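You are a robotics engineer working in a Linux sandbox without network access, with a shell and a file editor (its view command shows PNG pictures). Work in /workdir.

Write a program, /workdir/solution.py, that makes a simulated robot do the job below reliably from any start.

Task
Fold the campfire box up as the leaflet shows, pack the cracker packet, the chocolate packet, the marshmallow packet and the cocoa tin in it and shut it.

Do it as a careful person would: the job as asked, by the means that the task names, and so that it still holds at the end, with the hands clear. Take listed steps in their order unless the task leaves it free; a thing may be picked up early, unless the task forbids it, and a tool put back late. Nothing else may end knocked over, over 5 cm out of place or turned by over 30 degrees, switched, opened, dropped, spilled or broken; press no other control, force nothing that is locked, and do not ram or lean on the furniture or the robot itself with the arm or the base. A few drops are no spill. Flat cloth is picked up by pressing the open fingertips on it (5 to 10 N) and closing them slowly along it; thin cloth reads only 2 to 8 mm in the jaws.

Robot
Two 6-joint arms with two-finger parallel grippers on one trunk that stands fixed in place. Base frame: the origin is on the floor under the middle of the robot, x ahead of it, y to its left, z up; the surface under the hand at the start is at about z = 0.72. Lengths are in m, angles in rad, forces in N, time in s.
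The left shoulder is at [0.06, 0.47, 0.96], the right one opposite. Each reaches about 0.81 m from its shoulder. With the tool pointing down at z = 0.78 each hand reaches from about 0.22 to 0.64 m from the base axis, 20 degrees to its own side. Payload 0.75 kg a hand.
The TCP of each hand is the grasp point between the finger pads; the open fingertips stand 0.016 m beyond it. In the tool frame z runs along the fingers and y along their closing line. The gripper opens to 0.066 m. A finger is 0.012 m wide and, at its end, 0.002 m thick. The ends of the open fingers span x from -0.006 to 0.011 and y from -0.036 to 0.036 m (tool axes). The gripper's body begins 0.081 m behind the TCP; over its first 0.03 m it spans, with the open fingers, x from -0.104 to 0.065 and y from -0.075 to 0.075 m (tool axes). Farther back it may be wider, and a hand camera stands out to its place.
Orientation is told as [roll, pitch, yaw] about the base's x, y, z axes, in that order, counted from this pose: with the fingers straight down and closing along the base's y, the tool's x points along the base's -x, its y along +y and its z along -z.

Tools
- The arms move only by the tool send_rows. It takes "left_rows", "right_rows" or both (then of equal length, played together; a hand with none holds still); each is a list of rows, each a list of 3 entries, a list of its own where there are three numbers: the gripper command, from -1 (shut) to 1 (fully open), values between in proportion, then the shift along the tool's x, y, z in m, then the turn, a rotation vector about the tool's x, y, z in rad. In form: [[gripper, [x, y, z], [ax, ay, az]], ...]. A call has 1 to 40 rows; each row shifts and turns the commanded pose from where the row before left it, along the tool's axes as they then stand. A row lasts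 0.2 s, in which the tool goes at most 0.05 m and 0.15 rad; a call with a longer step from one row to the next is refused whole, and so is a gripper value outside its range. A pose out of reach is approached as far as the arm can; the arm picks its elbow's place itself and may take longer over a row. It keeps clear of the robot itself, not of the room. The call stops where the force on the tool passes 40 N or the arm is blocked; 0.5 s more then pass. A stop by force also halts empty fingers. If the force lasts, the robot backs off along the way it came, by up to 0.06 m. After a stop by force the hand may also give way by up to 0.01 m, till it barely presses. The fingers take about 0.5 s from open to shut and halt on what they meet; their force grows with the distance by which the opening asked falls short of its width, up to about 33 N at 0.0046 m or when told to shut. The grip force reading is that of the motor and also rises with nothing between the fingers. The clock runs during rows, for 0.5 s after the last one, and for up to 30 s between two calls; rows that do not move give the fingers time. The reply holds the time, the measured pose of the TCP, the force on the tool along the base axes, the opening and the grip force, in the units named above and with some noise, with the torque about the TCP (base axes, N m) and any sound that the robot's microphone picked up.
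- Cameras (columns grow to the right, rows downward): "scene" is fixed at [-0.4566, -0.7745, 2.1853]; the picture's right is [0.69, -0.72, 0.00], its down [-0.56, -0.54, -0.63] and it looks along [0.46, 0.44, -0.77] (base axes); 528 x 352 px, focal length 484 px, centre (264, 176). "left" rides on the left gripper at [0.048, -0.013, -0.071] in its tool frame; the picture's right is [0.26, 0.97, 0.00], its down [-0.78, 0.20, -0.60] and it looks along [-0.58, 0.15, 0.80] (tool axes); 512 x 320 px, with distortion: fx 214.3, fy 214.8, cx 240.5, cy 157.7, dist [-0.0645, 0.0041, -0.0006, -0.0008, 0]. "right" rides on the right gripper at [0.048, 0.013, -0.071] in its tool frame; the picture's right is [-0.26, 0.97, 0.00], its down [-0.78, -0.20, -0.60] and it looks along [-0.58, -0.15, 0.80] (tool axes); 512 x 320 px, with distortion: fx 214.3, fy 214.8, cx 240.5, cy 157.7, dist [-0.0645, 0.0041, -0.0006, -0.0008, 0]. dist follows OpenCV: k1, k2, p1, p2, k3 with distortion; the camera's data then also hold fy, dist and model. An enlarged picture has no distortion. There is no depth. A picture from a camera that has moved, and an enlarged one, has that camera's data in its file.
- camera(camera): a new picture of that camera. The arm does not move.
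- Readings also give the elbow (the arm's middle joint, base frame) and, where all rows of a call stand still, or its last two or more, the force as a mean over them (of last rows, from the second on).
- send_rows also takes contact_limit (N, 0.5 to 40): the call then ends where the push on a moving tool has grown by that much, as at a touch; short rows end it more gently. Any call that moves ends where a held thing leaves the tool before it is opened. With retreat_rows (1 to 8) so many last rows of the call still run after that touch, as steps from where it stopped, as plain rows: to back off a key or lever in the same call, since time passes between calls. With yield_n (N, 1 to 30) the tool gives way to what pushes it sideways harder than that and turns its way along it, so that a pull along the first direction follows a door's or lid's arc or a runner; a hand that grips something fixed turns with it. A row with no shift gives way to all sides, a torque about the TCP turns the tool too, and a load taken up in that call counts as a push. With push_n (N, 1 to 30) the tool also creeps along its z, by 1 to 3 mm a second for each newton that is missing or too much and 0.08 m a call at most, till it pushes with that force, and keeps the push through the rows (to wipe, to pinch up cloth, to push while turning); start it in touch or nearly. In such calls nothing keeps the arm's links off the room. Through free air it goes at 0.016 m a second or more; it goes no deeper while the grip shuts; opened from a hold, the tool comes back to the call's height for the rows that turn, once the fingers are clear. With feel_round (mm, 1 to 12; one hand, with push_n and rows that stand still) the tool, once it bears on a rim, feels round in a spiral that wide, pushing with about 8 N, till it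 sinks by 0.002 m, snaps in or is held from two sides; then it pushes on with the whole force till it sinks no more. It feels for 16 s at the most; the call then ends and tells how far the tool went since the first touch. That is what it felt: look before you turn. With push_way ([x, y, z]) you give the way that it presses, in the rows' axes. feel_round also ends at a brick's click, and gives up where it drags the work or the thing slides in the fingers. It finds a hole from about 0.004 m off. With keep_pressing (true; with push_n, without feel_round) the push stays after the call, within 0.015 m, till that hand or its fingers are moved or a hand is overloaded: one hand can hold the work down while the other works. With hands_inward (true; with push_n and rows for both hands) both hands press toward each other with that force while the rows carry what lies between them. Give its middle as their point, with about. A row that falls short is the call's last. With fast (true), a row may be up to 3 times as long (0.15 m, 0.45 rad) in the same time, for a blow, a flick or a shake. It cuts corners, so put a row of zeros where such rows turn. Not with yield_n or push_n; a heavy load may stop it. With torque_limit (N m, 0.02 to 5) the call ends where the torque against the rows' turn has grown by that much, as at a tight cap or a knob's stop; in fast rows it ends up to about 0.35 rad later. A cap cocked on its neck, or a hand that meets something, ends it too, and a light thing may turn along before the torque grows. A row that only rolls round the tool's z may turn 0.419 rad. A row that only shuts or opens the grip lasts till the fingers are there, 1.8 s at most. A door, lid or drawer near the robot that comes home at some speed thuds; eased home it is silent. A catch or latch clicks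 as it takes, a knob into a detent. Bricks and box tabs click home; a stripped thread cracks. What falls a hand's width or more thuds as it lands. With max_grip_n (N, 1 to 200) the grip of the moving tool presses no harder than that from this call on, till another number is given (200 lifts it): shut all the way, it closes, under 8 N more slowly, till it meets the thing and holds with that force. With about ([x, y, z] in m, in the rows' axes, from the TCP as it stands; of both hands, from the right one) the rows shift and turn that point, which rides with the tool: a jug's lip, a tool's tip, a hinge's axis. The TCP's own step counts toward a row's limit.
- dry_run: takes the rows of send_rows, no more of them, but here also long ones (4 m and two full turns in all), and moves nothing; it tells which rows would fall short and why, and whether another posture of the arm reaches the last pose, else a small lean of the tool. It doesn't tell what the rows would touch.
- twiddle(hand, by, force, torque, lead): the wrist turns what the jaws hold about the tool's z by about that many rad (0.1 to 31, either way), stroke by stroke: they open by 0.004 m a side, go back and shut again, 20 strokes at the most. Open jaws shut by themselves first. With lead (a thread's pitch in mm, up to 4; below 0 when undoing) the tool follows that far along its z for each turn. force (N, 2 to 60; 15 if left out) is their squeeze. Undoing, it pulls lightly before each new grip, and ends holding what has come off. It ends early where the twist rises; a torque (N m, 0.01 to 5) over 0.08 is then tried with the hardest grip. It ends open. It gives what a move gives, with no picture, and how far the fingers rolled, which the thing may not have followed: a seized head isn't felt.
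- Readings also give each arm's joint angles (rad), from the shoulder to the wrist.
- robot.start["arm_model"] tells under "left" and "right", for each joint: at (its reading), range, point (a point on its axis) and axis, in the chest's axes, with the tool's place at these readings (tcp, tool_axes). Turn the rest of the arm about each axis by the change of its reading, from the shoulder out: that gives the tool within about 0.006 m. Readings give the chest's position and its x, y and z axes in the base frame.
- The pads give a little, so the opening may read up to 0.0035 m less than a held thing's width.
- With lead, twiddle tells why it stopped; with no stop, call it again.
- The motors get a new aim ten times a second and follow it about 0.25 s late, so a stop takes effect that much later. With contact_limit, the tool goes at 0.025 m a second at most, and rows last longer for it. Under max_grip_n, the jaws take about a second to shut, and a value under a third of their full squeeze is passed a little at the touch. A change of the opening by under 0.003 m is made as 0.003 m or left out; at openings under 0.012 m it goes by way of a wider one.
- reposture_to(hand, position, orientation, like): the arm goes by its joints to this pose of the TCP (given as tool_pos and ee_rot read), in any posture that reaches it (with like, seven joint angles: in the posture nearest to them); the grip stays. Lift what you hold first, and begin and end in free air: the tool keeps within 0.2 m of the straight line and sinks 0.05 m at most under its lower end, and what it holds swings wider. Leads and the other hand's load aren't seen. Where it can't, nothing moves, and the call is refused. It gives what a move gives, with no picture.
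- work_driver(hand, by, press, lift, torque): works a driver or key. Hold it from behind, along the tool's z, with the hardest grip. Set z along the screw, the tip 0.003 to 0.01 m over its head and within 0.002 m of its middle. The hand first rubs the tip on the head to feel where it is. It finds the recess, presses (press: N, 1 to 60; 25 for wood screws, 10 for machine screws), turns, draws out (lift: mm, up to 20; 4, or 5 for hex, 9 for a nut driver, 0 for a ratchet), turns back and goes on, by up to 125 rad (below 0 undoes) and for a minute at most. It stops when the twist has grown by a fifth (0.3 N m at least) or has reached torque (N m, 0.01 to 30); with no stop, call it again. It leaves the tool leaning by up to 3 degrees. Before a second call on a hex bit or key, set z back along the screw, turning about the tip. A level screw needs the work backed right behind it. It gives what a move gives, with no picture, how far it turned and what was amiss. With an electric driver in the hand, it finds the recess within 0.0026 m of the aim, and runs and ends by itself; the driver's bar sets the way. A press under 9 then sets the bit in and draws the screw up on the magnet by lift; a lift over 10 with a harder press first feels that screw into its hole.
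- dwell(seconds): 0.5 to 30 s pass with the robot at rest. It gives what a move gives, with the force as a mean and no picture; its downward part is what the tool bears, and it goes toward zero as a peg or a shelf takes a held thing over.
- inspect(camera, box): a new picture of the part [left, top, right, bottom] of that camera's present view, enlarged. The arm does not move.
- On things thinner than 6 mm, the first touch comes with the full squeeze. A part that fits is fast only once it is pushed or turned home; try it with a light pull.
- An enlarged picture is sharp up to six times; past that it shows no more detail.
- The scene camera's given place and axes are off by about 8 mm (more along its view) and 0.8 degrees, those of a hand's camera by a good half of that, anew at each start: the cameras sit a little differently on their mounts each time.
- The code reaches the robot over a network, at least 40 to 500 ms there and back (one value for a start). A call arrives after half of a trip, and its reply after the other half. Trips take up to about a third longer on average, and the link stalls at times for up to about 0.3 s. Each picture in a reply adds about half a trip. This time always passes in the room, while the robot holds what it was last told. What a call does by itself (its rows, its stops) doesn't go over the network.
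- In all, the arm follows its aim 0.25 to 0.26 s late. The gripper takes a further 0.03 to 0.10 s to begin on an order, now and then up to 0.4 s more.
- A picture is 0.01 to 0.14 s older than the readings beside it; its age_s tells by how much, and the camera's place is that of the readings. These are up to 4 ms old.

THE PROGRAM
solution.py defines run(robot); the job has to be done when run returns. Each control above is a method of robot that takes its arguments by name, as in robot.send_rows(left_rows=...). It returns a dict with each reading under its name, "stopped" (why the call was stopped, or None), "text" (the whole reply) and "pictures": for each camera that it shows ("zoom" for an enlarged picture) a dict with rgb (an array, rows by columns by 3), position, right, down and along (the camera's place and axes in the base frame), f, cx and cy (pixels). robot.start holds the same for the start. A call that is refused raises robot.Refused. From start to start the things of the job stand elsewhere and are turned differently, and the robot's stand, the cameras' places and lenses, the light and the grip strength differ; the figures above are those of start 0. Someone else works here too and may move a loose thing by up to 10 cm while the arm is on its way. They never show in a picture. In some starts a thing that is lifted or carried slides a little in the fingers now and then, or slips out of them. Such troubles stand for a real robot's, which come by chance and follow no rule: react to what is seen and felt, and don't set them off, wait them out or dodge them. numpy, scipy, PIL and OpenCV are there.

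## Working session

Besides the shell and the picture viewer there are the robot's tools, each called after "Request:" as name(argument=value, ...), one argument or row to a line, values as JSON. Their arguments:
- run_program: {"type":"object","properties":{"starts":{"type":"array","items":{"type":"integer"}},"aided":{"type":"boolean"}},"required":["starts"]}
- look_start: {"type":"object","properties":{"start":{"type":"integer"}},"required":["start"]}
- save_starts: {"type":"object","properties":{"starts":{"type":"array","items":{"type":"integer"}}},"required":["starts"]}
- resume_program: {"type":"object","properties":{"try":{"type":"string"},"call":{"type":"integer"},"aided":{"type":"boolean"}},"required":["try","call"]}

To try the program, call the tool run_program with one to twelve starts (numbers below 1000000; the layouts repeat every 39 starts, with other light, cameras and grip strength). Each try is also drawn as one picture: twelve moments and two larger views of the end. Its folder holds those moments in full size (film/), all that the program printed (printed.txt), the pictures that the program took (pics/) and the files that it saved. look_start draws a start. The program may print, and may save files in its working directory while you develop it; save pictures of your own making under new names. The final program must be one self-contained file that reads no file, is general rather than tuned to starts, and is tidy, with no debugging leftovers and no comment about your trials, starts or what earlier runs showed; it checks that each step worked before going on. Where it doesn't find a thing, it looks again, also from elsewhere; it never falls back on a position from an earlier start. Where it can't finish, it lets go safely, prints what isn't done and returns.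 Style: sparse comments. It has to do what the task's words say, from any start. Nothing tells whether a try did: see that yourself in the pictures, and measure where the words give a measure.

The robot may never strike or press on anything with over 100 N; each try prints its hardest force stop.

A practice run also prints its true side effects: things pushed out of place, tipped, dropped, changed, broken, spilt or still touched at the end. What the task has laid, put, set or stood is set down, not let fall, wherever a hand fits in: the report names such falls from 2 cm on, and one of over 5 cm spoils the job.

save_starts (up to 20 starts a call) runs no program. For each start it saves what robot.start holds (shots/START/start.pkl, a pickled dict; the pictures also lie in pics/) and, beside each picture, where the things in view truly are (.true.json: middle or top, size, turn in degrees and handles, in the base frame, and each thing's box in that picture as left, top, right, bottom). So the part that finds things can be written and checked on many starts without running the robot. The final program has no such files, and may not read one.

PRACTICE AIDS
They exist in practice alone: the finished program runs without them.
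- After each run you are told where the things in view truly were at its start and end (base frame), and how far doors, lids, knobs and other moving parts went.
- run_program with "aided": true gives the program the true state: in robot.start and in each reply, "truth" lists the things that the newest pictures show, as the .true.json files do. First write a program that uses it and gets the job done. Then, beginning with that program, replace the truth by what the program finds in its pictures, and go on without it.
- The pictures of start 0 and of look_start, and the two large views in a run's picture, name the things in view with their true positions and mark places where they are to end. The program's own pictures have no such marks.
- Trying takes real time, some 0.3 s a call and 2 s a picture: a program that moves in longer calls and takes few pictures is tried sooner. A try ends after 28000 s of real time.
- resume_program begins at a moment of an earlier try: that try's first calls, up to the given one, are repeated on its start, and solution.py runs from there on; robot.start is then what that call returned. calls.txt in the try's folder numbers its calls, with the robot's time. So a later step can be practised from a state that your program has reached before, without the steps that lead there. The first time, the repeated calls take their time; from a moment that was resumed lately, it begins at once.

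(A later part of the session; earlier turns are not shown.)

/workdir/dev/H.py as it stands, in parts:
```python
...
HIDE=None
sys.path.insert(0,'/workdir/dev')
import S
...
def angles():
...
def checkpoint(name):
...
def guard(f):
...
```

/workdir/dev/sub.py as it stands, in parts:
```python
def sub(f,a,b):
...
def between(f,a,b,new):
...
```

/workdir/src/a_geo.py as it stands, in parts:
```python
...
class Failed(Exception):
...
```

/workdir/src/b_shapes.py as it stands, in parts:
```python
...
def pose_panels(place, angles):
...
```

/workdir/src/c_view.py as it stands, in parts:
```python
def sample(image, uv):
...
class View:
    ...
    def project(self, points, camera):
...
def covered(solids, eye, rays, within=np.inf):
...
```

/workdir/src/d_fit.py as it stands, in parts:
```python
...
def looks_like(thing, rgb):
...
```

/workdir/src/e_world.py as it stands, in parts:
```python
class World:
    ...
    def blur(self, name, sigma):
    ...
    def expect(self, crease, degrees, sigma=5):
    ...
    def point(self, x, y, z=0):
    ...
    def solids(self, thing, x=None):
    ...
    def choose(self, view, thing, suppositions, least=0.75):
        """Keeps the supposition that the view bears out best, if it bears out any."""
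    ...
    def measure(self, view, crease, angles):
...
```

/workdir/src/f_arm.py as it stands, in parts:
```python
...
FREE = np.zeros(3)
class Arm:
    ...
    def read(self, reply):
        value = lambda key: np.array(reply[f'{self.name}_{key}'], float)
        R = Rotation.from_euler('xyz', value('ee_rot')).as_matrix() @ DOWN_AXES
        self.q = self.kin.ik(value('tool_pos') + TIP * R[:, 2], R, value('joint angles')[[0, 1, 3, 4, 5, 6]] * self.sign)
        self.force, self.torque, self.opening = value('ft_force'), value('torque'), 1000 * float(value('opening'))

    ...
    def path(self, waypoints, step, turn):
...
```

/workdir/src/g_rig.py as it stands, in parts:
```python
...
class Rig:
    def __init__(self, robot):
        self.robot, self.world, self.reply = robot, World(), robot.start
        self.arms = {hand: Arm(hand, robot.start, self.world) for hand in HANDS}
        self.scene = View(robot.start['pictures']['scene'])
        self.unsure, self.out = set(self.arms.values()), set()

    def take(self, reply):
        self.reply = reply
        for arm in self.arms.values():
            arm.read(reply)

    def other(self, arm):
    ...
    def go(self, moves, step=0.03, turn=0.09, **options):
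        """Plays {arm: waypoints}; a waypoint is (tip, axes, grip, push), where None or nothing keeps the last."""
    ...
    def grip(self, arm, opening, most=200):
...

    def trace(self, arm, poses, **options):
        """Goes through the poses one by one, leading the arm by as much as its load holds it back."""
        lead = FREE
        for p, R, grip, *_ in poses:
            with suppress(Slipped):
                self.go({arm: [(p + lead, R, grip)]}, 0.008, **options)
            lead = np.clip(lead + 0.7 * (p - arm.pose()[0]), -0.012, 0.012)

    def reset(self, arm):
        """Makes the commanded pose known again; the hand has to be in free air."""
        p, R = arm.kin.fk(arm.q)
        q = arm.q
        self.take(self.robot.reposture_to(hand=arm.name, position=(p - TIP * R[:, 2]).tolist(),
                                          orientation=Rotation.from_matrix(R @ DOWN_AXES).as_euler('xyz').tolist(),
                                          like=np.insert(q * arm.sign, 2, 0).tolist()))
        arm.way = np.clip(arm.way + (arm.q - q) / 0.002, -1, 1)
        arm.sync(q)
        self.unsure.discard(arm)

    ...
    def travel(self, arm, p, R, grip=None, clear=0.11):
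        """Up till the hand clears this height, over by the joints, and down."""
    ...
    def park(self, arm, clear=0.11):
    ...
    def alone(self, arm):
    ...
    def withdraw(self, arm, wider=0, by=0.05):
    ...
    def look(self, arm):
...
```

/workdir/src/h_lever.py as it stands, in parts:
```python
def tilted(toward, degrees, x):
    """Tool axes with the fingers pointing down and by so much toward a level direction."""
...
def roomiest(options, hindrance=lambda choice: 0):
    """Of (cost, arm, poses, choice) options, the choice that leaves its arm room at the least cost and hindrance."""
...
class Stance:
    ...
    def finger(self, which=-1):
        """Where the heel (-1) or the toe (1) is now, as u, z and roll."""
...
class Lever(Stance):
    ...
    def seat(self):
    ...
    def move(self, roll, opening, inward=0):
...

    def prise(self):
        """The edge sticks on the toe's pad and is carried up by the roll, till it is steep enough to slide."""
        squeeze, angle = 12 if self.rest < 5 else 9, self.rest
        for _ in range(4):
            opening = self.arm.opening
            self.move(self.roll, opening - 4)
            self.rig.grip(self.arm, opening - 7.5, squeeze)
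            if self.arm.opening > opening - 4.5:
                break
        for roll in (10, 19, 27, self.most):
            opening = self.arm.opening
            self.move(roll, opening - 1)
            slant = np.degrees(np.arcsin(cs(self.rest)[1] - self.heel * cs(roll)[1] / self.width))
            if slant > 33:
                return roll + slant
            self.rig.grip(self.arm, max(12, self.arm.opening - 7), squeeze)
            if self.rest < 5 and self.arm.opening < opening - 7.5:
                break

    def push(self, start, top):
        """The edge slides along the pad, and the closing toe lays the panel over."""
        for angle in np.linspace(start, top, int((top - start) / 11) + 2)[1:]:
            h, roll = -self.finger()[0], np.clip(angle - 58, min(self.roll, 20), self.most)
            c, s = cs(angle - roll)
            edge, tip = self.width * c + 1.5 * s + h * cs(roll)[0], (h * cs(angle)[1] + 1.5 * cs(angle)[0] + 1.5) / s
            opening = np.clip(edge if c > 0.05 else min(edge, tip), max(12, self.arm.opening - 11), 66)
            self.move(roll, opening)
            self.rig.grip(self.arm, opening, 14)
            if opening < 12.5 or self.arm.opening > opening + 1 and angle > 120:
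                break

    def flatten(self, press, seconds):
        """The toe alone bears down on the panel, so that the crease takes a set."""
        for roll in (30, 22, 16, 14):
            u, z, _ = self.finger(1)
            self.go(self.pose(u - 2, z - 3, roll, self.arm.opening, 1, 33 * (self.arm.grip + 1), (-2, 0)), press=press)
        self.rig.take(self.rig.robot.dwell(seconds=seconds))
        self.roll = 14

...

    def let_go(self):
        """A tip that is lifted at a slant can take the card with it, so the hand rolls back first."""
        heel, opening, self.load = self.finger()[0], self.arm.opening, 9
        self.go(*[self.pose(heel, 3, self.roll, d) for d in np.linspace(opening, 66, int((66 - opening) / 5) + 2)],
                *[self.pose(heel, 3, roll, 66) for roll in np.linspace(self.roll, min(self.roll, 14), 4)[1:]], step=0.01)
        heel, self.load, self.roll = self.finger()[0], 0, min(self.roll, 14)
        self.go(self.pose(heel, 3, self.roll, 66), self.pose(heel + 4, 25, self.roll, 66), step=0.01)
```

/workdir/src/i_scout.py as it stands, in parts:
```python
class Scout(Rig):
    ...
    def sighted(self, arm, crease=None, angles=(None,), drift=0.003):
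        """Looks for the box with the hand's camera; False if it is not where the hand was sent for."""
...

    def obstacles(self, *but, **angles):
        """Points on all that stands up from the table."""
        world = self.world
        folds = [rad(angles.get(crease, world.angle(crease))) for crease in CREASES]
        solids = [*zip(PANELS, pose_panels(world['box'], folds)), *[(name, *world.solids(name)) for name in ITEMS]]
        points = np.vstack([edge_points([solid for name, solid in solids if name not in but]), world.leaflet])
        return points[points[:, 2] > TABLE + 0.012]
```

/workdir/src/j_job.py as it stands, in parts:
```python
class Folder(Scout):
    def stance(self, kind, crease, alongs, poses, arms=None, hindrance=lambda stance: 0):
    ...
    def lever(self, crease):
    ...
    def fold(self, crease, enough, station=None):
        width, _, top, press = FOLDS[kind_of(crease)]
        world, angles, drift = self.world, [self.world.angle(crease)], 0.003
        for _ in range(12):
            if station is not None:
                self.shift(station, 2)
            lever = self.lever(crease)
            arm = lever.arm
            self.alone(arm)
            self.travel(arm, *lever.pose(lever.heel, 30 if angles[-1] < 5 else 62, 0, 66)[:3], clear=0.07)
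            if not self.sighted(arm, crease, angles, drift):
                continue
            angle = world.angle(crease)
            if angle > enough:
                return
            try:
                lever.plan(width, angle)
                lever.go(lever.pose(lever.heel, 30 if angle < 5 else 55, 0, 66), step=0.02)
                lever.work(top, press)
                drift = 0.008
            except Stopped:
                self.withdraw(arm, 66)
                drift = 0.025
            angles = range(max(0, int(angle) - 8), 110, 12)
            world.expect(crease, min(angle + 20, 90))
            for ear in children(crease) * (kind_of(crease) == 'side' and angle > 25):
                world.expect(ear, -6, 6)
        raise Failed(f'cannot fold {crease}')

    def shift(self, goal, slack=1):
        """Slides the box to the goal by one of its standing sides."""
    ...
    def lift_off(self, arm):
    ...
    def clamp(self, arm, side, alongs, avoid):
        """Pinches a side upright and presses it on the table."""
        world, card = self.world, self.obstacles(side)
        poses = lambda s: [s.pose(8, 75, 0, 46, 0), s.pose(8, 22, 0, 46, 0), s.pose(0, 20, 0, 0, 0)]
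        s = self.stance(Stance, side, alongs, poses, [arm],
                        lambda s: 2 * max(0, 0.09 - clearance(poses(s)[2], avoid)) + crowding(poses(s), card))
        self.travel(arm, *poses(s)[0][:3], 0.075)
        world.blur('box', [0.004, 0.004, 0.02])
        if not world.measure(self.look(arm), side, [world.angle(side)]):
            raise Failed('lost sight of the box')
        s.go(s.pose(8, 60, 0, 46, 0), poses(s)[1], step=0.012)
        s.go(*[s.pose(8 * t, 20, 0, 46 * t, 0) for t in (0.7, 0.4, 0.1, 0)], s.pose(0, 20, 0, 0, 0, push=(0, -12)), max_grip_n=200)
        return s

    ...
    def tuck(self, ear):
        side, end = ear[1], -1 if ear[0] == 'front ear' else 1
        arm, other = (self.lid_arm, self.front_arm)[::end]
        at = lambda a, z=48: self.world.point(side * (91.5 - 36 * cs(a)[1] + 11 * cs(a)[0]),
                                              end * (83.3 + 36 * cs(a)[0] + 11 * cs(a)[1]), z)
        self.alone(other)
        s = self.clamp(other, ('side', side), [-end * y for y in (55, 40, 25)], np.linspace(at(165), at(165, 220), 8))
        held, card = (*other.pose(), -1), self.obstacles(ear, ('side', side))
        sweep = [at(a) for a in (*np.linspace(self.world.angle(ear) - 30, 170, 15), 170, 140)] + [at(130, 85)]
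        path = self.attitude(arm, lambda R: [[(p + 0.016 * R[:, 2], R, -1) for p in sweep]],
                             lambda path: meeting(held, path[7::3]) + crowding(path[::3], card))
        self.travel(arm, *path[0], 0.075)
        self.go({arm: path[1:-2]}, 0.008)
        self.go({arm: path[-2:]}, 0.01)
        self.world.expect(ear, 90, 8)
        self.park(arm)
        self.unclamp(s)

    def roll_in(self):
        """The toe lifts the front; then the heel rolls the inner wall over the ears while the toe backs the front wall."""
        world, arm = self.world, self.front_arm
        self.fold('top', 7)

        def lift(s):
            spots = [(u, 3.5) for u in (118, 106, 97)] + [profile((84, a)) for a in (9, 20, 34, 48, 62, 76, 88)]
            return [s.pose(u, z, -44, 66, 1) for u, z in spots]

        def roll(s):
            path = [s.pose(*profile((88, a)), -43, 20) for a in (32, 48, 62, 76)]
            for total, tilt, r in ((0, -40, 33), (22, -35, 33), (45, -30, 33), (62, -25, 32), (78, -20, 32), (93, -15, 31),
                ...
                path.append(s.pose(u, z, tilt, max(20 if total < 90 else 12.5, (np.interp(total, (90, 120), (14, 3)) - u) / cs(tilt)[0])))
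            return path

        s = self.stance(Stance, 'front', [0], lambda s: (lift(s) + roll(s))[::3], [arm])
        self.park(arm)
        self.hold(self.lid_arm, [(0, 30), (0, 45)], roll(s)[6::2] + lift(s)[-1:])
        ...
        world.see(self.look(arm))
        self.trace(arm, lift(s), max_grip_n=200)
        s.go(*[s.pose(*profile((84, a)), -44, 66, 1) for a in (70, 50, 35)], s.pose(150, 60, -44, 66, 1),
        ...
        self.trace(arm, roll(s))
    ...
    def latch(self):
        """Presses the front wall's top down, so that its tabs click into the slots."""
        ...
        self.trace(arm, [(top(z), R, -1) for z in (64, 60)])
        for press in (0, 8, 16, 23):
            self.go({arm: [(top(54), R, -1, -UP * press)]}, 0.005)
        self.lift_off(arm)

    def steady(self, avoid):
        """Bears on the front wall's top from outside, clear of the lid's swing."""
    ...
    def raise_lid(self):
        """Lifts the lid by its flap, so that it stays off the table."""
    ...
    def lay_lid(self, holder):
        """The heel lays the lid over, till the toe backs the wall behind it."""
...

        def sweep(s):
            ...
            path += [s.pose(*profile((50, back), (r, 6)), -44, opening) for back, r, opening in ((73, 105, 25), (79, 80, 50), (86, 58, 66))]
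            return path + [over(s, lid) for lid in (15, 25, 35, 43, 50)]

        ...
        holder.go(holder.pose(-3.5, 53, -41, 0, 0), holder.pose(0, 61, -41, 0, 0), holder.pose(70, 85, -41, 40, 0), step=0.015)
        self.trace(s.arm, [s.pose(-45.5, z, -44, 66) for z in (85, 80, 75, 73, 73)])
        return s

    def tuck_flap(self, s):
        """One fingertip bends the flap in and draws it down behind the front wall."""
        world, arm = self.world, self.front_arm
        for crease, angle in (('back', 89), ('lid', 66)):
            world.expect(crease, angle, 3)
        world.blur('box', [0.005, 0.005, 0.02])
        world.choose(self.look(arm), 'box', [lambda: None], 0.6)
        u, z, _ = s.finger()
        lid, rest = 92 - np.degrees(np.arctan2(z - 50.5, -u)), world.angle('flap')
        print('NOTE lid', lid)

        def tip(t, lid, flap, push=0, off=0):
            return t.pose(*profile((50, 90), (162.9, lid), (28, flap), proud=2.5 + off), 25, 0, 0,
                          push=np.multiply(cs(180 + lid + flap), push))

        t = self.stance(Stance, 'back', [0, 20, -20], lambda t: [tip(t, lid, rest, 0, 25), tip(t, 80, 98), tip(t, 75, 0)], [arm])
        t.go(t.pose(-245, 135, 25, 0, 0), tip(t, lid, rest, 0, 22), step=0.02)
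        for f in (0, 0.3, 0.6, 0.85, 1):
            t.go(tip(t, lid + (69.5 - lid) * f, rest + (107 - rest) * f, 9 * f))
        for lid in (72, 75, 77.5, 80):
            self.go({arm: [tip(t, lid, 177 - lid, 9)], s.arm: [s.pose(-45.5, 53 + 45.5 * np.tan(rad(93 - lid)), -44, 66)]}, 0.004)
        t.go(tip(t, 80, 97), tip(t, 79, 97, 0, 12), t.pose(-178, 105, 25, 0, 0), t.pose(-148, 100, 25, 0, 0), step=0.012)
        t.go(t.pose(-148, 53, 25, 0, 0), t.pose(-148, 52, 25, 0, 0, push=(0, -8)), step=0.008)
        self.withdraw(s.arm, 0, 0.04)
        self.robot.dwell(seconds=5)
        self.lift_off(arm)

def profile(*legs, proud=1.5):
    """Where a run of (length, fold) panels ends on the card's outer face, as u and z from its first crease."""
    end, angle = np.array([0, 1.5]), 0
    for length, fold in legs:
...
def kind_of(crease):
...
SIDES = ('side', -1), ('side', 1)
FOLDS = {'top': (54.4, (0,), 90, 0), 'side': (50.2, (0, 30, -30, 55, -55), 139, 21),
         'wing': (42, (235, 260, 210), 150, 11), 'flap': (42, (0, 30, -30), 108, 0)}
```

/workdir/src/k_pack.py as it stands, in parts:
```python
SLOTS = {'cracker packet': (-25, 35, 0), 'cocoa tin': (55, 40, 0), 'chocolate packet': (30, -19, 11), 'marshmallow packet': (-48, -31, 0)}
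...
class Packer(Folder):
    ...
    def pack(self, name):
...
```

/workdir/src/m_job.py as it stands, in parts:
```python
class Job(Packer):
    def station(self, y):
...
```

```bash
cd /workdir && dev/o 070_start2 | cut -c1-150 | sed -n 1,140p
```

```text
#453 972 travel:fold l[-0 311 33] e[-0.4 -1.4 1.8] F[3 -1 2] o66  b[3 -1 1]  
  VIEW 454 left ok n42 1.00 front=90 top=90 inner=89 ls=90 lfe=90 lbe=90 rs=88 rfe=90 rbe=90 |  b[3 -1 1]
#455 974 fold l[-1 311 32] e[-1.0 -1.2 0.6] F[-2 1 3] o66  b[3 -1 1]  
#456 975 seat l A[-19.3 9.2 -3.3] B[46.1 5.4] o65.5 S0 F[-0 0 3] T0.07  b[3 -1 1]  
#457 976 seat l A[-18.8 3.7 -3.1] B[46.9 0.1] o65.8 S1 F[3 -7 8] T0.30  b[3 -1 1]  
#458 978 seat l A[-18.4 3.3 -3.1] B[47.0 -0.3] o65.5 S0 F[3 -6 31] T0.93  b[3 -1 1]  
#459 979 seat l A[-18.2 2.8 -2.6] B[47.1 -0.2] o65.4 S0 F[2 -6 25] T0.27  b[3 -1 1]  
#460 980 move l A[-18.3 2.9 -2.6] B[47.0 -0.1] o65.4 S0 F[4 -7 22] T-0.25  b[3 -1 1]  
#461 grip A[-17.6 2.8] B[41.8 0.2] o59.5 S8 Fz21  b[4 -1 1]  
#462 983 move l A[-17.7 2.8 -2.5] B[41.7 0.2] o59.5 S9 F[6 -6 23] T-0.77  b[4 -1 1]  
#463 grip A[-17.7 2.7] B[41.7 0.4] o59.4 S12 Fz26 lf=1 b[4 -1 1]  
#464 990 move l A[-17.6 3.0 10.0] B[39.8 13.1] o58.3 S12 F[5 -7 24] T-0.98 lf=19 b[4 -1 1]  
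#465 grip A[-17.7 3.0] B[39.7 13.2] o58.3 S11 Fz25 lf=19 b[4 -1 1]  
#466 998 move l A[-17.8 3.4 19.0] B[36.0 21.9] o56.9 S10 F[8 -8 26] T-0.92 lf=31 b[4 -1 1]  
#467 grip A[-17.9 3.3] B[35.9 21.9] o56.9 S10 Fz25 lf=32 b[4 -1 1]  
#468 1005 move l A[-15.9 3.6 27.0] B[31.5 27.8] o53.2 S8 F[9 -10 26] T-0.70 lf=42 b[4 -1 1]  
#469 grip A[-11.4 3.2] B[32.6 26.1] o49.6 S9 Fz26 lf=39 b[4 -1 1]  
#470 1008 move l A[-11.7 3.4 34.4] B[28.2 30.8] o48.4 S5 F[11 -12 28] T-0.76 lf=48 b[4 -1 1]  
#471 grip A[-8.7 3.6] B[28.8 29.6] o45.6 S9 Fz25 lf=45 b[3 -2 -0]  
#472 1017 let_go l A[-10.2 3.3 14.1] B[53.4 19.2] o65.5 S0 F[-4 6 7] T-0.13 lf=22 b[4 -4 -0]  
#473 1018 let_go l A[-5.5 24.0 14.2] B[58.3 40.2] o65.8 S0 F[-4 6 -5] T0.00 lf=22 b[4 -4 -0]  
#474 1021 travel:fold l[1 310 64] e[1.0 0.1 0.8] F[1 -2 3] o66 lf=22 b[4 -4 -0]  
  VIEW 475 left ok n41 1.00 front=90 top=90 inner=89 flap=17 ls=90 lfe=90 lbe=90 rs=88 rfe=90 rbe=90 | lf=22 b[4 -2 0]
#476 1023 fold l[-1 312 56] e[-0.5 1.3 0.1] F[-5 3 2] o66 lf=22 b[4 -2 0]  
#477 1025 seat l A[-20.4 7.5 0.4] B[45.4 8.0] o65.8 S0 F[2 -3 3] T0.01 lf=22 b[4 -2 0]  
#478 1026 seat l A[-22.2 3.1 0.3] B[43.3 3.4] o65.5 S0 F[4 -8 6] T-0.13 lf=22 b[4 -2 0]  
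#479 1028 seat l A[-22.2 2.8 0.2] B[43.2 3.1] o65.4 S0 F[3 -5 24] T-0.79 lf=22 b[4 -2 0]  
#480 1029 seat l A[-22.2 2.9 0.1] B[43.2 3.0] o65.4 S0 F[1 -1 22] T-0.63 lf=22 b[4 -2 0]  
#481 1030 move l A[-22.3 3.0 0.2] B[43.2 3.2] o65.5 S0 F[4 -6 19] T-0.71 lf=22 b[4 -2 0]  
#482 grip A[-22.3 2.9] B[37.5 3.0] o59.8 S2 Fz20 lf=22 b[4 -2 0]  
#483 1032 move l A[-22.3 3.0 0.2] B[37.5 3.1] o59.8 S9 F[5 -6 22] T-0.52 lf=22 b[4 -2 0]  
#484 grip A[-22.3 2.9] B[37.4 3.0] o59.7 S10 Fz22 lf=22 b[4 -2 0]  
#485 1040 move l A[-22.4 3.1 9.8] B[34.2 12.9] o57.4 S7 F[3 -6 19] T-0.69 lf=38 b[4 -2 0]  
#486 grip A[-22.3 3.1] B[34.1 13.0] o57.3 S6 Fz18 lf=38 b[4 -2 0]  
#487 1047 move l A[-22.5 3.3 18.8] B[28.9 20.8] o54.3 S7 F[4 -6 18] T-0.67 lf=52 b[4 -2 0]  
#488 grip A[-22.4 3.3] B[28.7 20.8] o54.1 S6 Fz18 lf=53 b[4 -2 0]  
#489 1054 move l A[-21.0 3.8 27.0] B[23.1 26.3] o49.5 S6 F[5 -7 20] T-0.53 lf=65 b[4 -2 0]  
#490 grip A[-20.7 3.6] B[23.1 26.1] o49.3 S6 Fz20 lf=64 b[4 -2 0]  
#491 1061 move l A[-19.5 4.1 38.0] B[13.7 30.0] o42.1 S2 F[5 -6 18] T-0.39 lf=83 b[4 -2 0]  
#492 1063 move l A[-19.5 3.4 29.1] B[17.9 24.2] o42.8 S0 F[2 1 17] T-0.06 lf=76 b[4 -2 0]  
#493 grip A[-19.0 3.6] B[15.9 22.7] o39.8 S0 Fz14 lf=80 b[4 -2 0]  
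#494 1065 move l A[-19.1 3.6 38.1] B[10.7 27.0] o37.9 S0 F[8 -7 22] T-0.61 lf=90 b[4 -2 0]  
#495 grip A[-15.8 3.6] B[11.6 25.5] o35.1 S0 Fz22 lf=84 b[5 -6 0]  
#496 1068 move l A[-15.8 3.5 38.7] B[11.7 25.5] o35.2 S0 F[11 -11 26] T-0.58 lf=84 b[5 -6 0]  
#497 grip A[-15.6 3.2] B[4.8 19.7] o26.2 S0 Fz20 lf=99 b[5 -6 0]  
#498 1073 let_go l A[-15.3 3.1 14.2] B[48.1 19.2] o65.4 S0 F[-2 4 9] T-0.17 lf=51 b[5 -6 0]  
#499 1075 let_go l A[-9.7 22.7 14.6] B[54.2 39.3] o66.0 S0 F[-3 4 -6] T0.01 lf=51 b[5 -6 0]  
#500 1078 travel:fold l[1 304 63] e[1.1 0.1 -0.0] F[2 -1 3] o66 lf=51 b[5 -6 0]  
  VIEW 501 left ok n40 0.98 front=90 top=90 inner=89 flap=50 ls=90 lfe=90 lbe=90 rs=88 rfe=90 rbe=90 | lf=51 b[2 -0 -0]
CHECKPOINT flap 501
#502 1084 travel:fold l[-100 235 31] e[-0.0 -0.2 0.3] F[1 -1 2] o66 lf=51 b[2 -0 -0]  
  VIEW 503 left ok n76 0.99 front=90 top=90 inner=89 flap=50 ls=90 lfe=90 lbe=90 rs=88 rfe=90 rbe=90 | lf=51 b[3 2 -0]
#504 1085 fold l[-101 236 29] e[-1.3 1.4 -2.4] F[-5 4 2] o66 lf=51 b[3 2 -0]  
#505 1086 seat l A[-21.4 9.1 -3.4] B[44.5 5.1] o66.0 S0 F[-2 -1 3] T0.16 lf=51 b[3 2 -0]  
#506 1087 seat l A[-20.4 4.3 -3.5] B[45.5 0.3] o66.0 S0 F[-1 -1 15] T0.75 lf=51 b[3 2 -0]  
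#507 1089 seat l A[-20.0 4.3 -3.7] B[45.3 0.1] o65.5 S0 F[0 1 37] T1.34 lf=51 b[3 2 -0]  
#508 1090 seat l A[-19.9 3.6 -2.9] B[45.6 0.2] o65.5 S0 F[1 1 20] T0.48 lf=51 b[3 2 -0]  
#509 1091 seat l A[-20.0 3.2 -2.5] B[46.0 0.4] o66.0 S0 F[3 2 22] T-0.92 lf=51 b[3 2 -0]  
#510 1092 move l A[-20.0 3.2 -2.3] B[45.8 0.5] o65.8 S0 F[6 3 22] T-0.95 lf=51 b[3 2 -0]  
#511 grip A[-19.4 3.1] B[41.8 0.6] o61.3 S9 Fz22 lf=51 b[3 2 -0]  
#512 1095 move l A[-19.5 3.0 -2.3] B[41.7 0.5] o61.3 S9 F[7 4 26] T-0.89 lf=51 b[3 2 -0]  
#513 grip A[-19.5 3.0] B[41.6 0.7] o61.2 S12 Fz25 lf=51 b[3 2 -0]  
#514 1102 move l A[-19.5 3.0 9.3] B[33.7 11.7] o53.9 S0 F[3 2 19] T-0.62 lf=51 b[2 2 -0]  
#515 grip A[-18.4 3.2] B[28.1 10.9] o47.1 S0 Fz19 lf=51 b[2 2 -0]  
#516 1106 let_go l A[-20.8 3.3 9.4] B[43.8 14.0] o65.5 S0 F[-5 -4 8] T-0.18 lf=51 b[4 1 -0]  
#517 1108 let_go l A[-15.5 23.2 10.1] B[49.3 34.8] o65.8 S0 F[-4 -3 -5] T0.00 lf=51 b[4 1 -0]  
#518 1110 travel:fold l[-97 236 63] e[0.2 1.0 0.2] F[1 -1 3] o66 lf=51 b[4 1 -0]  
  VIEW 519 left ok n95 0.99 front=90 top=90 inner=89 flap=50 ls=90 lfe=90 lbe=90 rs=88 rfe=90 rbe=90 | lf=51 b[3 2 -0]
#520 1113 fold l[-99 236 30] e[0.4 1.0 -0.6] F[1 -1 3] o66 lf=51 b[3 2 -0]  
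#521 1115 seat l A[-20.8 8.7 -3.6] B[44.9 4.6] o65.8 S0 F[-1 -2 3] T0.18 lf=51 b[3 2 -0]  
#522 1116 seat l A[-20.0 4.2 -3.6] B[45.7 0.1] o65.8 S0 F[0 2 11] T0.46 lf=51 b[3 2 -0]  
#523 1118 seat l A[-19.8 4.1 -3.6] B[45.6 -0.0] o65.5 S0 F[-1 -1 34] T1.25 lf=51 b[3 2 -0]  
#524 1119 seat l A[-19.5 3.4 -3.0] B[45.8 0.0] o65.4 S0 F[1 2 22] T0.53 lf=51 b[3 2 -0]  
#525 1120 seat l A[-19.8 2.8 -2.4] B[45.6 0.0] o65.5 S0 F[4 2 20] T-0.69 lf=51 b[3 2 -0]  
#526 1120 move l A[-19.8 2.7 -2.2] B[45.7 0.2] o65.5 S0 F[6 4 25] T-0.98 lf=51 b[3 2 -0]  
#527 grip A[-19.5 2.8] B[41.5 0.4] o61.1 S9 Fz24 lf=51 b[2 2 -0]  
#528 1124 move l A[-19.6 2.8 9.3] B[37.1 12.1] o57.4 S0 F[6 4 23] T-0.88 lf=51 b[2 2 -0]  
#529 grip A[-18.6 3.1] B[30.3 11.2] o49.6 S0 Fz20 lf=51 b[2 2 -0]  
#530 1128 let_go l A[-20.8 3.1 9.6] B[43.7 14.0] o65.4 S0 F[-4 -4 8] T-0.13 lf=51 b[4 2 -0]  
#531 1130 let_go l A[-16.5 23.3 10.1] B[48.2 34.9] o65.8 S0 F[-6 -4 -5] T-0.05 lf=51 b[4 2 -0]  
#532 1132 travel:fold l[-98 236 63] e[-0.2 0.5 0.2] F[3 -1 3] o66 lf=51 b[4 2 -0]  
  VIEW 533 left ok n96 0.99 front=90 top=90 inner=89 flap=50 ls=90 lfe=90 lbe=90 rs=88 rfe=90 rbe=90 | lf=51 b[3 2 -0]
#534 1135 fold l[-99 236 31] e[0.2 1.0 -0.0] F[1 -1 2] o66 lf=51 b[3 2 -0]  
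#535 1136 seat l A[-21.3 8.6 -3.5] B[44.4 4.6] o65.8 S0 F[-1 -1 2] T0.17 lf=51 b[3 2 -0]  
#536 1138 seat l A[-20.3 4.2 -3.6] B[45.4 0.1] o65.8 S0 F[-1 0 11] T0.56 lf=51 b[3 2 -0]  
#537 1139 seat l A[-20.1 4.0 -3.6] B[45.3 -0.1] o65.5 S0 F[-1 -1 33] T1.22 lf=51 b[3 2 -0]  
#538 1140 seat l A[-19.8 2.9 -2.7] B[45.4 -0.2] o65.3 S0 F[2 1 22] T0.53 lf=51 b[3 2 -0]  
#539 1141 seat l A[-20.0 2.8 -2.6] B[45.4 -0.1] o65.5 S0 F[0 1 25] T0.70 lf=51 b[3 2 -0]  
#540 1142 move l A[-20.1 2.7 -2.5] B[45.4 -0.2] o65.5 S0 F[4 3 25] T0.51 lf=51 b[3 2 -0]  
#541 grip A[-19.6 2.8] B[41.7 0.1] o61.3 S9 Fz22 lf=51 b[2 2 -0]  
#542 1145 move l A[-19.7 3.2 9.4] B[37.1 12.6] o57.6 S0 F[5 4 21] T-0.83 lf=51 b[2 2 -0]  
#543 grip A[-18.4 3.1] B[30.8 11.4] o49.9 S0 Fz18 lf=51 b[1 2 1]  
#544 1149 let_go l A[-20.7 3.1 9.6] B[43.3 14.0] o65.0 S0 F[-3 -2 11] T-0.27 lf=51 b[3 1 -0]  
#545 1151 let_go l A[-16.8 23.6 9.9] B[47.7 34.9] o65.5 S0 F[-6 -5 -6] T0.02 lf=51 b[3 1 -0]  
#546 1153 travel:fold l[-97 235 63] e[0.7 0.4 -0.2] F[1 -1 2] o66 lf=51 b[3 1 -0]  
  VIEW 547 left ok n94 0.99 front=90 top=90 inner=89 flap=50 ls=90 lfe=90 lbe=90 rs=88 rfe=91 rbe=90 | lf=51 b[2 1 -0]
#548 1156 fold l[-99 237 31] e[0.6 1.7 -0.5] F[1 -1 3] o66 lf=51 b[2 1 -0]  
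#549 1158 seat l A[-20.9 8.0 -3.6] B[44.5 3.9] o65.5 S0 F[-2 -2 2] T0.13 lf=51 b[2 1 -0]  
#550 1159 seat l A[-20.9 4.4 -3.7] B[44.7 0.1] o65.7 S0 F[-0 1 13] T0.52 lf=51 b[2 1 -0]  
#551 1160 seat l A[-20.6 4.1 -3.6] B[44.6 -0.0] o65.3 S0 F[-1 -0 34] T1.20 lf=51 b[2 1 -0]  
#552 1162 seat l A[-20.2 3.4 -2.8] B[44.9 0.2] o65.1 S0 F[2 1 21] T0.46 lf=51 b[2 1 -0]  
#553 1163 seat l A[-20.3 2.9 -2.4] B[44.8 0.2] o65.1 S0 F[4 2 20] T-0.58 lf=51 b[2 1 -0]  
#554 1164 move l A[-20.3 2.9 -2.4] B[44.8 0.2] o65.1 S0 F[4 2 24] T-0.53 lf=51 b[2 1 -0]  
#555 grip A[-19.7 2.6] B[41.5 0.2] o61.3 S12 Fz22 lf=51 llw=1 b[2 1 -0]  
#556 1166 move l A[-19.5 2.8 9.5] B[40.1 12.7] o60.4 S9 F[7 4 24] T-1.18 lf=51 llw=18 b[2 1 -0]  
#557 grip A[-19.5 2.6] B[39.7 13.1] o60.1 S11 Fz26 lf=51 llw=19 b[2 1 -0]  
#558 1174 move l A[-19.9 3.1 18.5] B[35.8 21.7] o58.7 S10 F[8 5 26] T-1.04 lf=51 llw=31 b[2 1 -0]  
#559 grip A[-20.0 3.1] B[35.7 21.8] o58.7 S11 Fz27 lf=51 llw=32 b[2 1 -0]  
#560 1181 move l A[-18.3 3.5 26.4] B[31.0 27.9] o55.0 S9 F[10 5 27] T-0.82 lf=51 llw=42 b[2 1 -0]  
#561 grip A[-14.6 3.1] B[32.0 27.0] o52.4 S10 Fz27 lf=51 llw=41 b[2 1 -0]  
#562 1188 move l A[-15.0 3.4 34.3] B[27.0 32.0] o50.8 S5 F[13 8 28] T-0.78 lf=51 llw=50 b[2 1 -0]  
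#563 grip A[-14.8 3.5] B[26.6 31.8] o50.1 S10 Fz28 lf=51 llw=49 b[3 1 1]  
#564 1197 let_go l A[-16.2 3.1 13.9] B[47.3 18.9] o65.4 S0 F[-3 -3 8] T-0.14 lf=51 llw=25 b[5 1 1]  
#565 1199 let_go l A[-13.4 23.5 14.2] B[50.6 39.6] o66.0 S0 F[-6 -5 -5] T-0.04 lf=51 llw=25 b[5 1 1]  
#566 1201 travel:fold l[-97 236 63] e[0.8 1.3 0.4] F[2 -1 3] o66 lf=51 llw=25 b[5 1 1]  
  VIEW 567 left ok n97 0.99 front=90 top=90 inner=89 flap=50 ls=90 lfe=90 lbe=90 lw=16 rs=88 rfe=90 rbe=90 | lf=51 llw=25 b[3 4 1]
#568 1204 fold l[-98 237 56] e[0.2 1.8 -0.4] F[-4 4 2] o66 lf=51 llw=25 b[3 4 1]  
#569 1206 seat l A[-20.6 7.2 0.2] B[45.4 7.5] o66.0 S0 F[2 1 3] T0.12 lf=51 llw=25 b[3 4 1]  
#570 1207 seat l A[-20.9 3.0 0.2] B[44.7 3.2] o65.7 S0 F[6 5 8] T-0.17 lf=51 llw=25 b[3 4 1]  
#571 1209 seat l A[-22.2 2.6 -0.1] B[43.2 2.6] o65.4 S0 F[2 1 22] T-0.55 lf=51 llw=25 b[4 3 1]  
#572 1210 move l A[-22.3 2.6 0.0] B[43.1 2.6] o65.4 S0 F[7 4 23] T-0.92 lf=51 llw=25 b[4 3 1]  
#573 grip A[-21.9 2.7] B[36.4 2.5] o58.3 S2 Fz20 lf=51 llw=25 b[4 3 1]  
#574 1212 move l A[-21.9 2.6 0.1] B[36.4 2.8] o58.3 S2 F[6 5 21] T-0.80 lf=51 llw=26 b[4 3 1]  
#575 grip A[-21.9 2.6] B[36.0 3.0] o57.9 S8 Fz22 lf=51 llw=26 b[4 3 1]  
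#576 1220 move l A[-21.9 3.0 9.8] B[32.7 12.4] o55.4 S9 F[5 2 20] T-0.66 lf=51 llw=42 b[4 3 1]  
#577 grip A[-22.0 3.0] B[32.6 12.4] o55.4 S8 Fz20 lf=51 llw=42 b[4 3 1]  
#578 1227 move l A[-22.2 3.2 18.7] B[27.1 19.9] o52.0 S6 F[6 4 20] T-0.76 lf=51 llw=56 b[4 3 1]  
#579 grip A[-22.2 3.3] B[26.9 20.1] o51.9 S7 Fz19 lf=51 llw=56 b[4 3 1]  
#580 1234 move l A[-21.2 3.7 26.7] B[21.2 25.0] o47.4 S6 F[7 4 19] T-0.61 lf=51 llw=69 b[4 3 1]  
#581 grip A[-18.6 3.7] B[19.1 22.8] o42.3 S6 Fz15 lf=51 llw=74 b[4 3 1]  
#582 1238 move l A[-18.8 3.7 37.8] B[12.0 27.5] o38.9 S0 F[11 6 21] T-0.71 lf=51 llw=88 b[4 3 1]  
#583 1240 move l A[-19.4 3.2 27.4] B[15.9 21.6] o39.8 S0 F[1 -1 16] T-0.02 lf=51 llw=79 b[5 2 -0]  
#584 grip A[-19.4 3.3] B[15.8 21.5] o39.6 S0 Fz16 lf=51 llw=79 b[5 2 -0]  
#585 1242 move l A[-19.8 3.8 37.6] B[10.6 27.2] o38.4 S0 F[12 6 23] T-0.67 lf=51 llw=88 b[5 2 -0]  
#586 grip A[-19.8 3.8] B[10.6 27.2] o38.4 S0 Fz23 lf=51 llw=88 b[5 2 -0]  
#587 1244 move l A[-19.8 3.6 38.7] B[9.8 27.3] o37.9 S0 F[13 8 27] T-0.63 lf=51 llw=90 b[5 2 -0]  
#588 grip A[-19.7 3.9] B[4.6 23.1] o30.9 S0 Fz19 lf=51 llw=101 b[5 2 1]  
#589 1246 move l A[-19.7 3.8 38.5] B[3.6 22.4] o29.8 S0 F[14 8 26] T-0.53 lf=51 llw=102 b[5 2 -0]  
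#590 grip A[-19.4 3.7] B[-1.7 17.6] o22.5 S0 Fz20 lf=51 llw=112 b[5 2 1]  
#591 1248 move l A[-19.5 3.6 38.7] B[-1.6 17.9] o22.9 S0 F[14 7 27] T-0.29 lf=51 llw=112 b[5 2 -0]  
```

```bash
cd /workdir && cp -r src /tmp/src_bak_73 && cat > /tmp/e.py <<'EOF'
import sys,re; sys.path.insert(0,'/workdir/dev')
from sub import *
# trace takes a dict like go
between('src/g_rig.py','    def trace(','    def reset(','''    def trace(self, moves, **options):
        """Goes through the poses one by one, leading each arm by as much as its load holds it back."""
        lead = dict.fromkeys(moves, FREE)
        for poses in zip(*moves.values()):
            with suppress(Slipped):
                self.go({arm: [(pose[0] + lead[arm], *pose[1:])] for arm, pose in zip(moves, poses)}, 0.008, **options)
            for arm, pose in zip(moves, poses):
                lead[arm] = np.clip(lead[arm] + 0.7 * (pose[0] - arm.pose()[0]), -0.012, 0.012)

''')
for f in ('src/j_job.py','src/k_pack.py'):
    s=open('/workdir/'+f).read()
    s=s.replace('self.trace(arm, lift(s), max_grip_n=200)','self.trace({arm: lift(s)}, max_grip_n=200)')
    s=re.sub(r'self\.trace\(((?:s\.)?arm), (.*)\)\n',r'self.trace({\1: \2})\n',s)
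    open('/workdir/'+f,'w').write(s)
sub('src/f_arm.py',"        self.force, self.torque, self.opening = value('ft_force'), value('torque'), 1000 * float(value('opening'))",
"        self.force, self.torque = value('ft_force'), value('torque')\n        self.opening, self.squeeze = 1000 * float(value('opening')), float(value('finger_force'))")
between('src/h_lever.py','    def prise(','    def push(','''    def prise(self, squeeze):
        """The edge sticks on the toe's pad and is carried up by the roll, till it is steep enough to slide."""
        flat = self.rest < 5
        for _ in range(4):
            opening = self.arm.opening
            self.move(self.roll, opening - 4 * (self.arm.squeeze < 6))
            self.rig.grip(self.arm, opening - 7.5, squeeze)
            if self.arm.opening > opening - 4.5 and self.arm.squeeze > squeeze - 2:
                break
        for roll in (10, 19, 27, self.most):
            opening = self.arm.opening
            self.move(roll, opening - 1, 5 * flat)
            slant = np.degrees(np.arcsin(cs(self.rest)[1] - self.heel * cs(roll)[1] / self.width))
            if slant > 33:
                return roll + slant
            self.rig.grip(self.arm, max(12, self.arm.opening - 7), squeeze if roll < 19 else min(squeeze, 11))
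            if flat and self.arm.opening < opening - 7.5:
                break

''')
between('src/h_lever.py','    def flatten(','    def let_go(','''    def flatten(self, press):
        """The toe alone bears down on the panel."""
        for self.roll in (30, 22, 16, 14):
            u, z, _ = self.finger(1)
            self.go(self.pose(u - 2, z - 3, self.roll, self.arm.opening, 1, 33 * (self.arm.grip + 1), (-2, 0)), press=press)

    def work(self, top, press, squeeze):
        """Card springs back, so the panel is laid far over and held there till its crease takes a set."""
        self.seat()
        start = self.prise(squeeze if self.rest < 5 else 9) if self.rest < 33 else self.rest
        if start:
            self.push(start, top)
            if self.finger(1)[0] < -0.35 * self.width:
                if press:
                    self.flatten(press)
                self.rig.take(self.rig.robot.dwell(seconds=20))
        self.let_go()

''')
sub('src/j_job.py',"        for _ in range(12):\n            if station","        for squeeze in (14, 17, 15, 12) * 4:\n            if station")
sub('src/j_job.py',"lever.work(top, press)","lever.work(top, press, squeeze)")
sub('src/j_job.py',"'wing': (42, (235, 260, 210), 150, 11)","'wing': (42, (235, 260, 210), 150, 0)")
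sub('src/j_job.py',"for lid in (15, 25, 35, 43, 50)]","for lid in (15, 25, 35, 43, 50, 56)]")
sub('src/j_job.py',"for z in (85, 80, 75, 73, 73)]","for z in (80, 75, 73, 73)]")
between('src/j_job.py','    def tuck_flap(','\n\ndef profile(','''    def tuck_flap(self, s):
        """One fingertip bends the flap in and draws it down behind the front wall, while the other hand backs the box."""
        world, arm = self.world, self.front_arm
        heel = lambda lid, push=0: s.pose(-45.5, 53 + 45.5 * np.tan(rad(90 - lid)), -44, 66, push=(-push, 0))

        def tip(t, lid, flap, push=0, off=0):
            return t.pose(*profile((50, 90), (162.9, lid), (28, flap), proud=2.5 + off), 25, 0, 0,
                          push=np.multiply(cs(180 + lid + flap), push))

        for crease, angle in (('back', 89), ('lid', 66)):
            world.expect(crease, angle, 3)
        world.choose(self.look(arm), 'box', [lambda: world.blur('box', [0.005, 0.005, 0.02])], 0.6)
        self.trace({s.arm: [heel(66)] * 2})
        rest = world.angle('flap')
        t = self.stance(Stance, 'back', [0, 20, -20], lambda t: [tip(t, 66, rest, 0, 25), tip(t, 80, 98), tip(t, 75, 0)], [arm])
        t.go(t.pose(-245, 135, 25, 0, 0), tip(t, 66, rest, 0, 22), step=0.02)
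        steps = [(66 + 3.5 * f, rest + (106 - rest) * f, 4.5 * f) for f in (0, 0.3, 0.6, 0.85, 1, 1)]
        steps += [(lid, 177 - lid, 4.5) for lid in (72, 75, 77.5, 80)] + [(80, 97, 0)]
        self.trace({arm: [tip(t, *step) for step in steps], s.arm: [heel(lid - 1, push) for lid, _, push in steps]})
        t.go(tip(t, 79, 97, 0, 12), t.pose(-178, 105, 25, 0, 0), t.pose(-148, 100, 25, 0, 0), step=0.012)
        self.trace({arm: [t.pose(-148, z, 25, 0, 0) for z in (75, 60, 54, 52, 52)]})
        self.withdraw(s.arm, 0, 0.04)
        self.take(self.robot.dwell(seconds=10))
        self.lift_off(arm)
''')
sub('src/j_job.py','''        world.blur('box', [0.004, 0.004, 0.02])
        if not world.measure(self.look(arm), side, [world.angle(side)]):
            raise Failed('lost sight of the box')
''','''        if not self.sighted(arm, side, [world.angle(side)], 0.005):
            return None
''')
sub('src/j_job.py',"        held, card = (*other.pose(), -1)","        if s is None:\n            return\n        held, card = (*other.pose(), -1)")
sub('src/j_job.py','''        for press in (0, 8, 16, 23):
            self.go({arm: [(top(54), R, -1, -UP * press)]}, 0.005)
        self.lift_off(arm)
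''','''        for press in (0, 8, 16, 23):
            self.go({arm: [(top(54), R, -1, -UP * press)]}, 0.005)
        self.lift_off(arm)
        return self.clicks > before
''')
sub('src/j_job.py',"        world, arm = self.world, self.front_arm\n        top =","        world, arm, before = self.world, self.front_arm, self.clicks\n        top =")
sub('src/g_rig.py',"        self.unsure, self.out = set(self.arms.values()), set()","        self.unsure, self.out, self.clicks = set(self.arms.values()), set(), 0")
sub('src/g_rig.py',"        self.reply = reply\n","        self.reply = reply\n        self.clicks += reply['text'].partition('heard:')[2].split('\\n')[0].count('click')\n")
sub('src/i_scout.py','    def obstacles(','''    def overlook(self, end):
        """A view along the box from above its front (-1) or its back (1)."""
        arm, way = (self.lid_arm, self.front_arm)[end < 0], self.world.way(0, -end)
        poses = [(lean, (self.world.point(0, end * (125 - 2 * lean), 170), tilted(way, lean, -way), -1)) for lean in (0, -10, 10, 20)]
        self.alone(arm)
        self.travel(arm, *roomiest([(abs(lean) / 500, arm, [pose], pose) for lean, pose in poses]), clear=0.12)
        return arm

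    def vacant(self, view, panel, **angles):
        """Whether the table shows where the panel would hide it if the creases stood at these angles."""
        world, camera = self.world, self.world.camera(view)
        folds = [rad(angles.get(kind_of(crease), world.angle(crease))) for crease in CREASES]
        solid, p, R = dict(zip(PANELS, pose_panels(world['box'], folds)))[panel]
        points = np.vstack([solid.points * k + solid.points.mean(0) * (1 - k) for k in (0.9, 0.7, 0.4)]) @ R.T + p
        rgb = sample(view.rgb, view.project(points, camera))[~covered(world.solids('box'), camera[0], points - camera[0])]
        print('NOTE vacant', panel, looks_like('table', rgb).sum(), looks_like('box', rgb).sum())
        return looks_like('table', rgb).sum() >= looks_like('box', rgb).sum()

    def obstacles(''')
open('/workdir/src/m_job.py','a').write('''
    def raise_sides(self):
        sides = sorted(SIDES, key=lambda side: self.world.way(side[1], 0)[0])

        def awkwardness(side):
            try:
                return abs(self.lever(side).lean) + 10 * sides.index(side)
            except Failed:
                return np.inf

        self.fold(min(sides, key=awkwardness), 50)
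        for side in sides:
            self.fold(side, 83, self.station(-0.115))

    def tuck_ears(self):
        for end, kind in ((-1, 'front ear'), (1, 'back ear')):
            ears = [(kind, -1), (kind, 1)]
            for _ in range(4):
                for ear in ears:
                    if self.world.angle(ear) < 45:
                        self.shift(self.station(-0.01), 2)
                        self.tuck(ear)
                arm = self.overlook(end)
                self.sighted(arm)
                view = self.look(arm)
                for ear in ears:
                    if not self.vacant(view, ear, **{kind: 5}):
                        self.world.expect(ear, 0, 15)
                if all(self.world.angle(ear) > 45 for ear in ears):
                    break
            else:
                raise Failed(f'a {kind} stands out')

    def lock_front(self):
        for _ in range(3):
            self.shift(self.station(-0.01), 2)
            before = self.clicks
            if self.roll_in():
                for crease, angle in (('front', 90), ('top', 80), ('inner', 100)):
                    self.world.expect(crease, angle, 2)
                if self.latch() or self.clicks > before or self.latch():
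                    for crease, angle in (('top', 90), ('inner', 89)):
                        self.world.expect(crease, angle, 0)
                    return
            else:
                for crease, angle in (('front', 51), ('top', 55), ('inner', 32)):
                    self.world.expect(crease, angle, 6)
        raise Failed('the tabs do not click home')

    def crease_lid(self):
        self.fold('flap', 48, self.station(-0.01))
        for side in (-1, 1):
            self.fold(('wing', side), 88, self.station(-0.01))

    def fill(self):
        self.shift(self.station(-0.01))
        for name in SLOTS:
            self.pack(name)

    def shut(self):
        moving = [name for name in PANELS if name not in ('lid', 'flap')]
        for attempt in range(1):
            swing = np.vstack([self.obstacles(*moving, back=90, lid=angle) for angle in range(30, 61, 5)])
            self.park(self.lid_arm)
            holder = self.steady(swing)
            if not attempt:
                self.raise_lid()
            self.tuck_flap(self.lay_lid(holder))
            for arm in self.arms.values():
                self.park(arm)
''')
EOF
python3 /tmp/e.py && grep -n "trace(" src/*.py | cut -c1-170
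cat > solution.py <<'EOF'
import sys,os; sys.path.insert(0,'/workdir/dev')
import H
from H import *
def run(robot):
    j=start(robot); guard(lambda:job(j))
def job(j):
    for step in ('survey','make_room','raise_sides','tuck_ears','lock_front','crease_lid','fill','shut'):
        getattr(j,step)(); checkpoint(step)
EOF
python3 -c "
import sys; sys.path.insert(0,'dev'); import H"
```

```text
src/g_rig.py:62:    def trace(self, moves, **options):
src/j_job.py:170:        self.trace({arm: lift(s)}, max_grip_n=200)
src/j_job.py:173:        self.trace({arm: roll(s)})
src/j_job.py:200:        self.trace({arm: [(top(z), R, -1) for z in (64, 60)]})
src/j_job.py:213:        self.trace({s.arm: [pose(s, 63), pose(s, 58)]})
src/j_job.py:242:        self.trace({s.arm: sweep(s)})
src/j_job.py:244:        self.trace({s.arm: [s.pose(-45.5, z, -44, 66) for z in (80, 75, 73, 73)]})
src/j_job.py:259:        self.trace({s.arm: [heel(66)] * 2})
src/j_job.py:265:        self.trace({arm: [tip(t, *step) for step in steps], s.arm: [heel(lid - 1, push) for lid, _, push in steps]})
src/j_job.py:267:        self.trace({arm: [t.pose(-148, z, 25, 0, 0) for z in (75, 60, 54, 52, 52)]})
src/k_pack.py:83:                self.trace({arm: [over(by) for by in (0.025, 0.017, 0.009, 0)]})
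src/k_pack.py:94:        self.trace({arm: [(p + UP * by, R, None) for by in (0.01, 0.025, 0.06)]})
```

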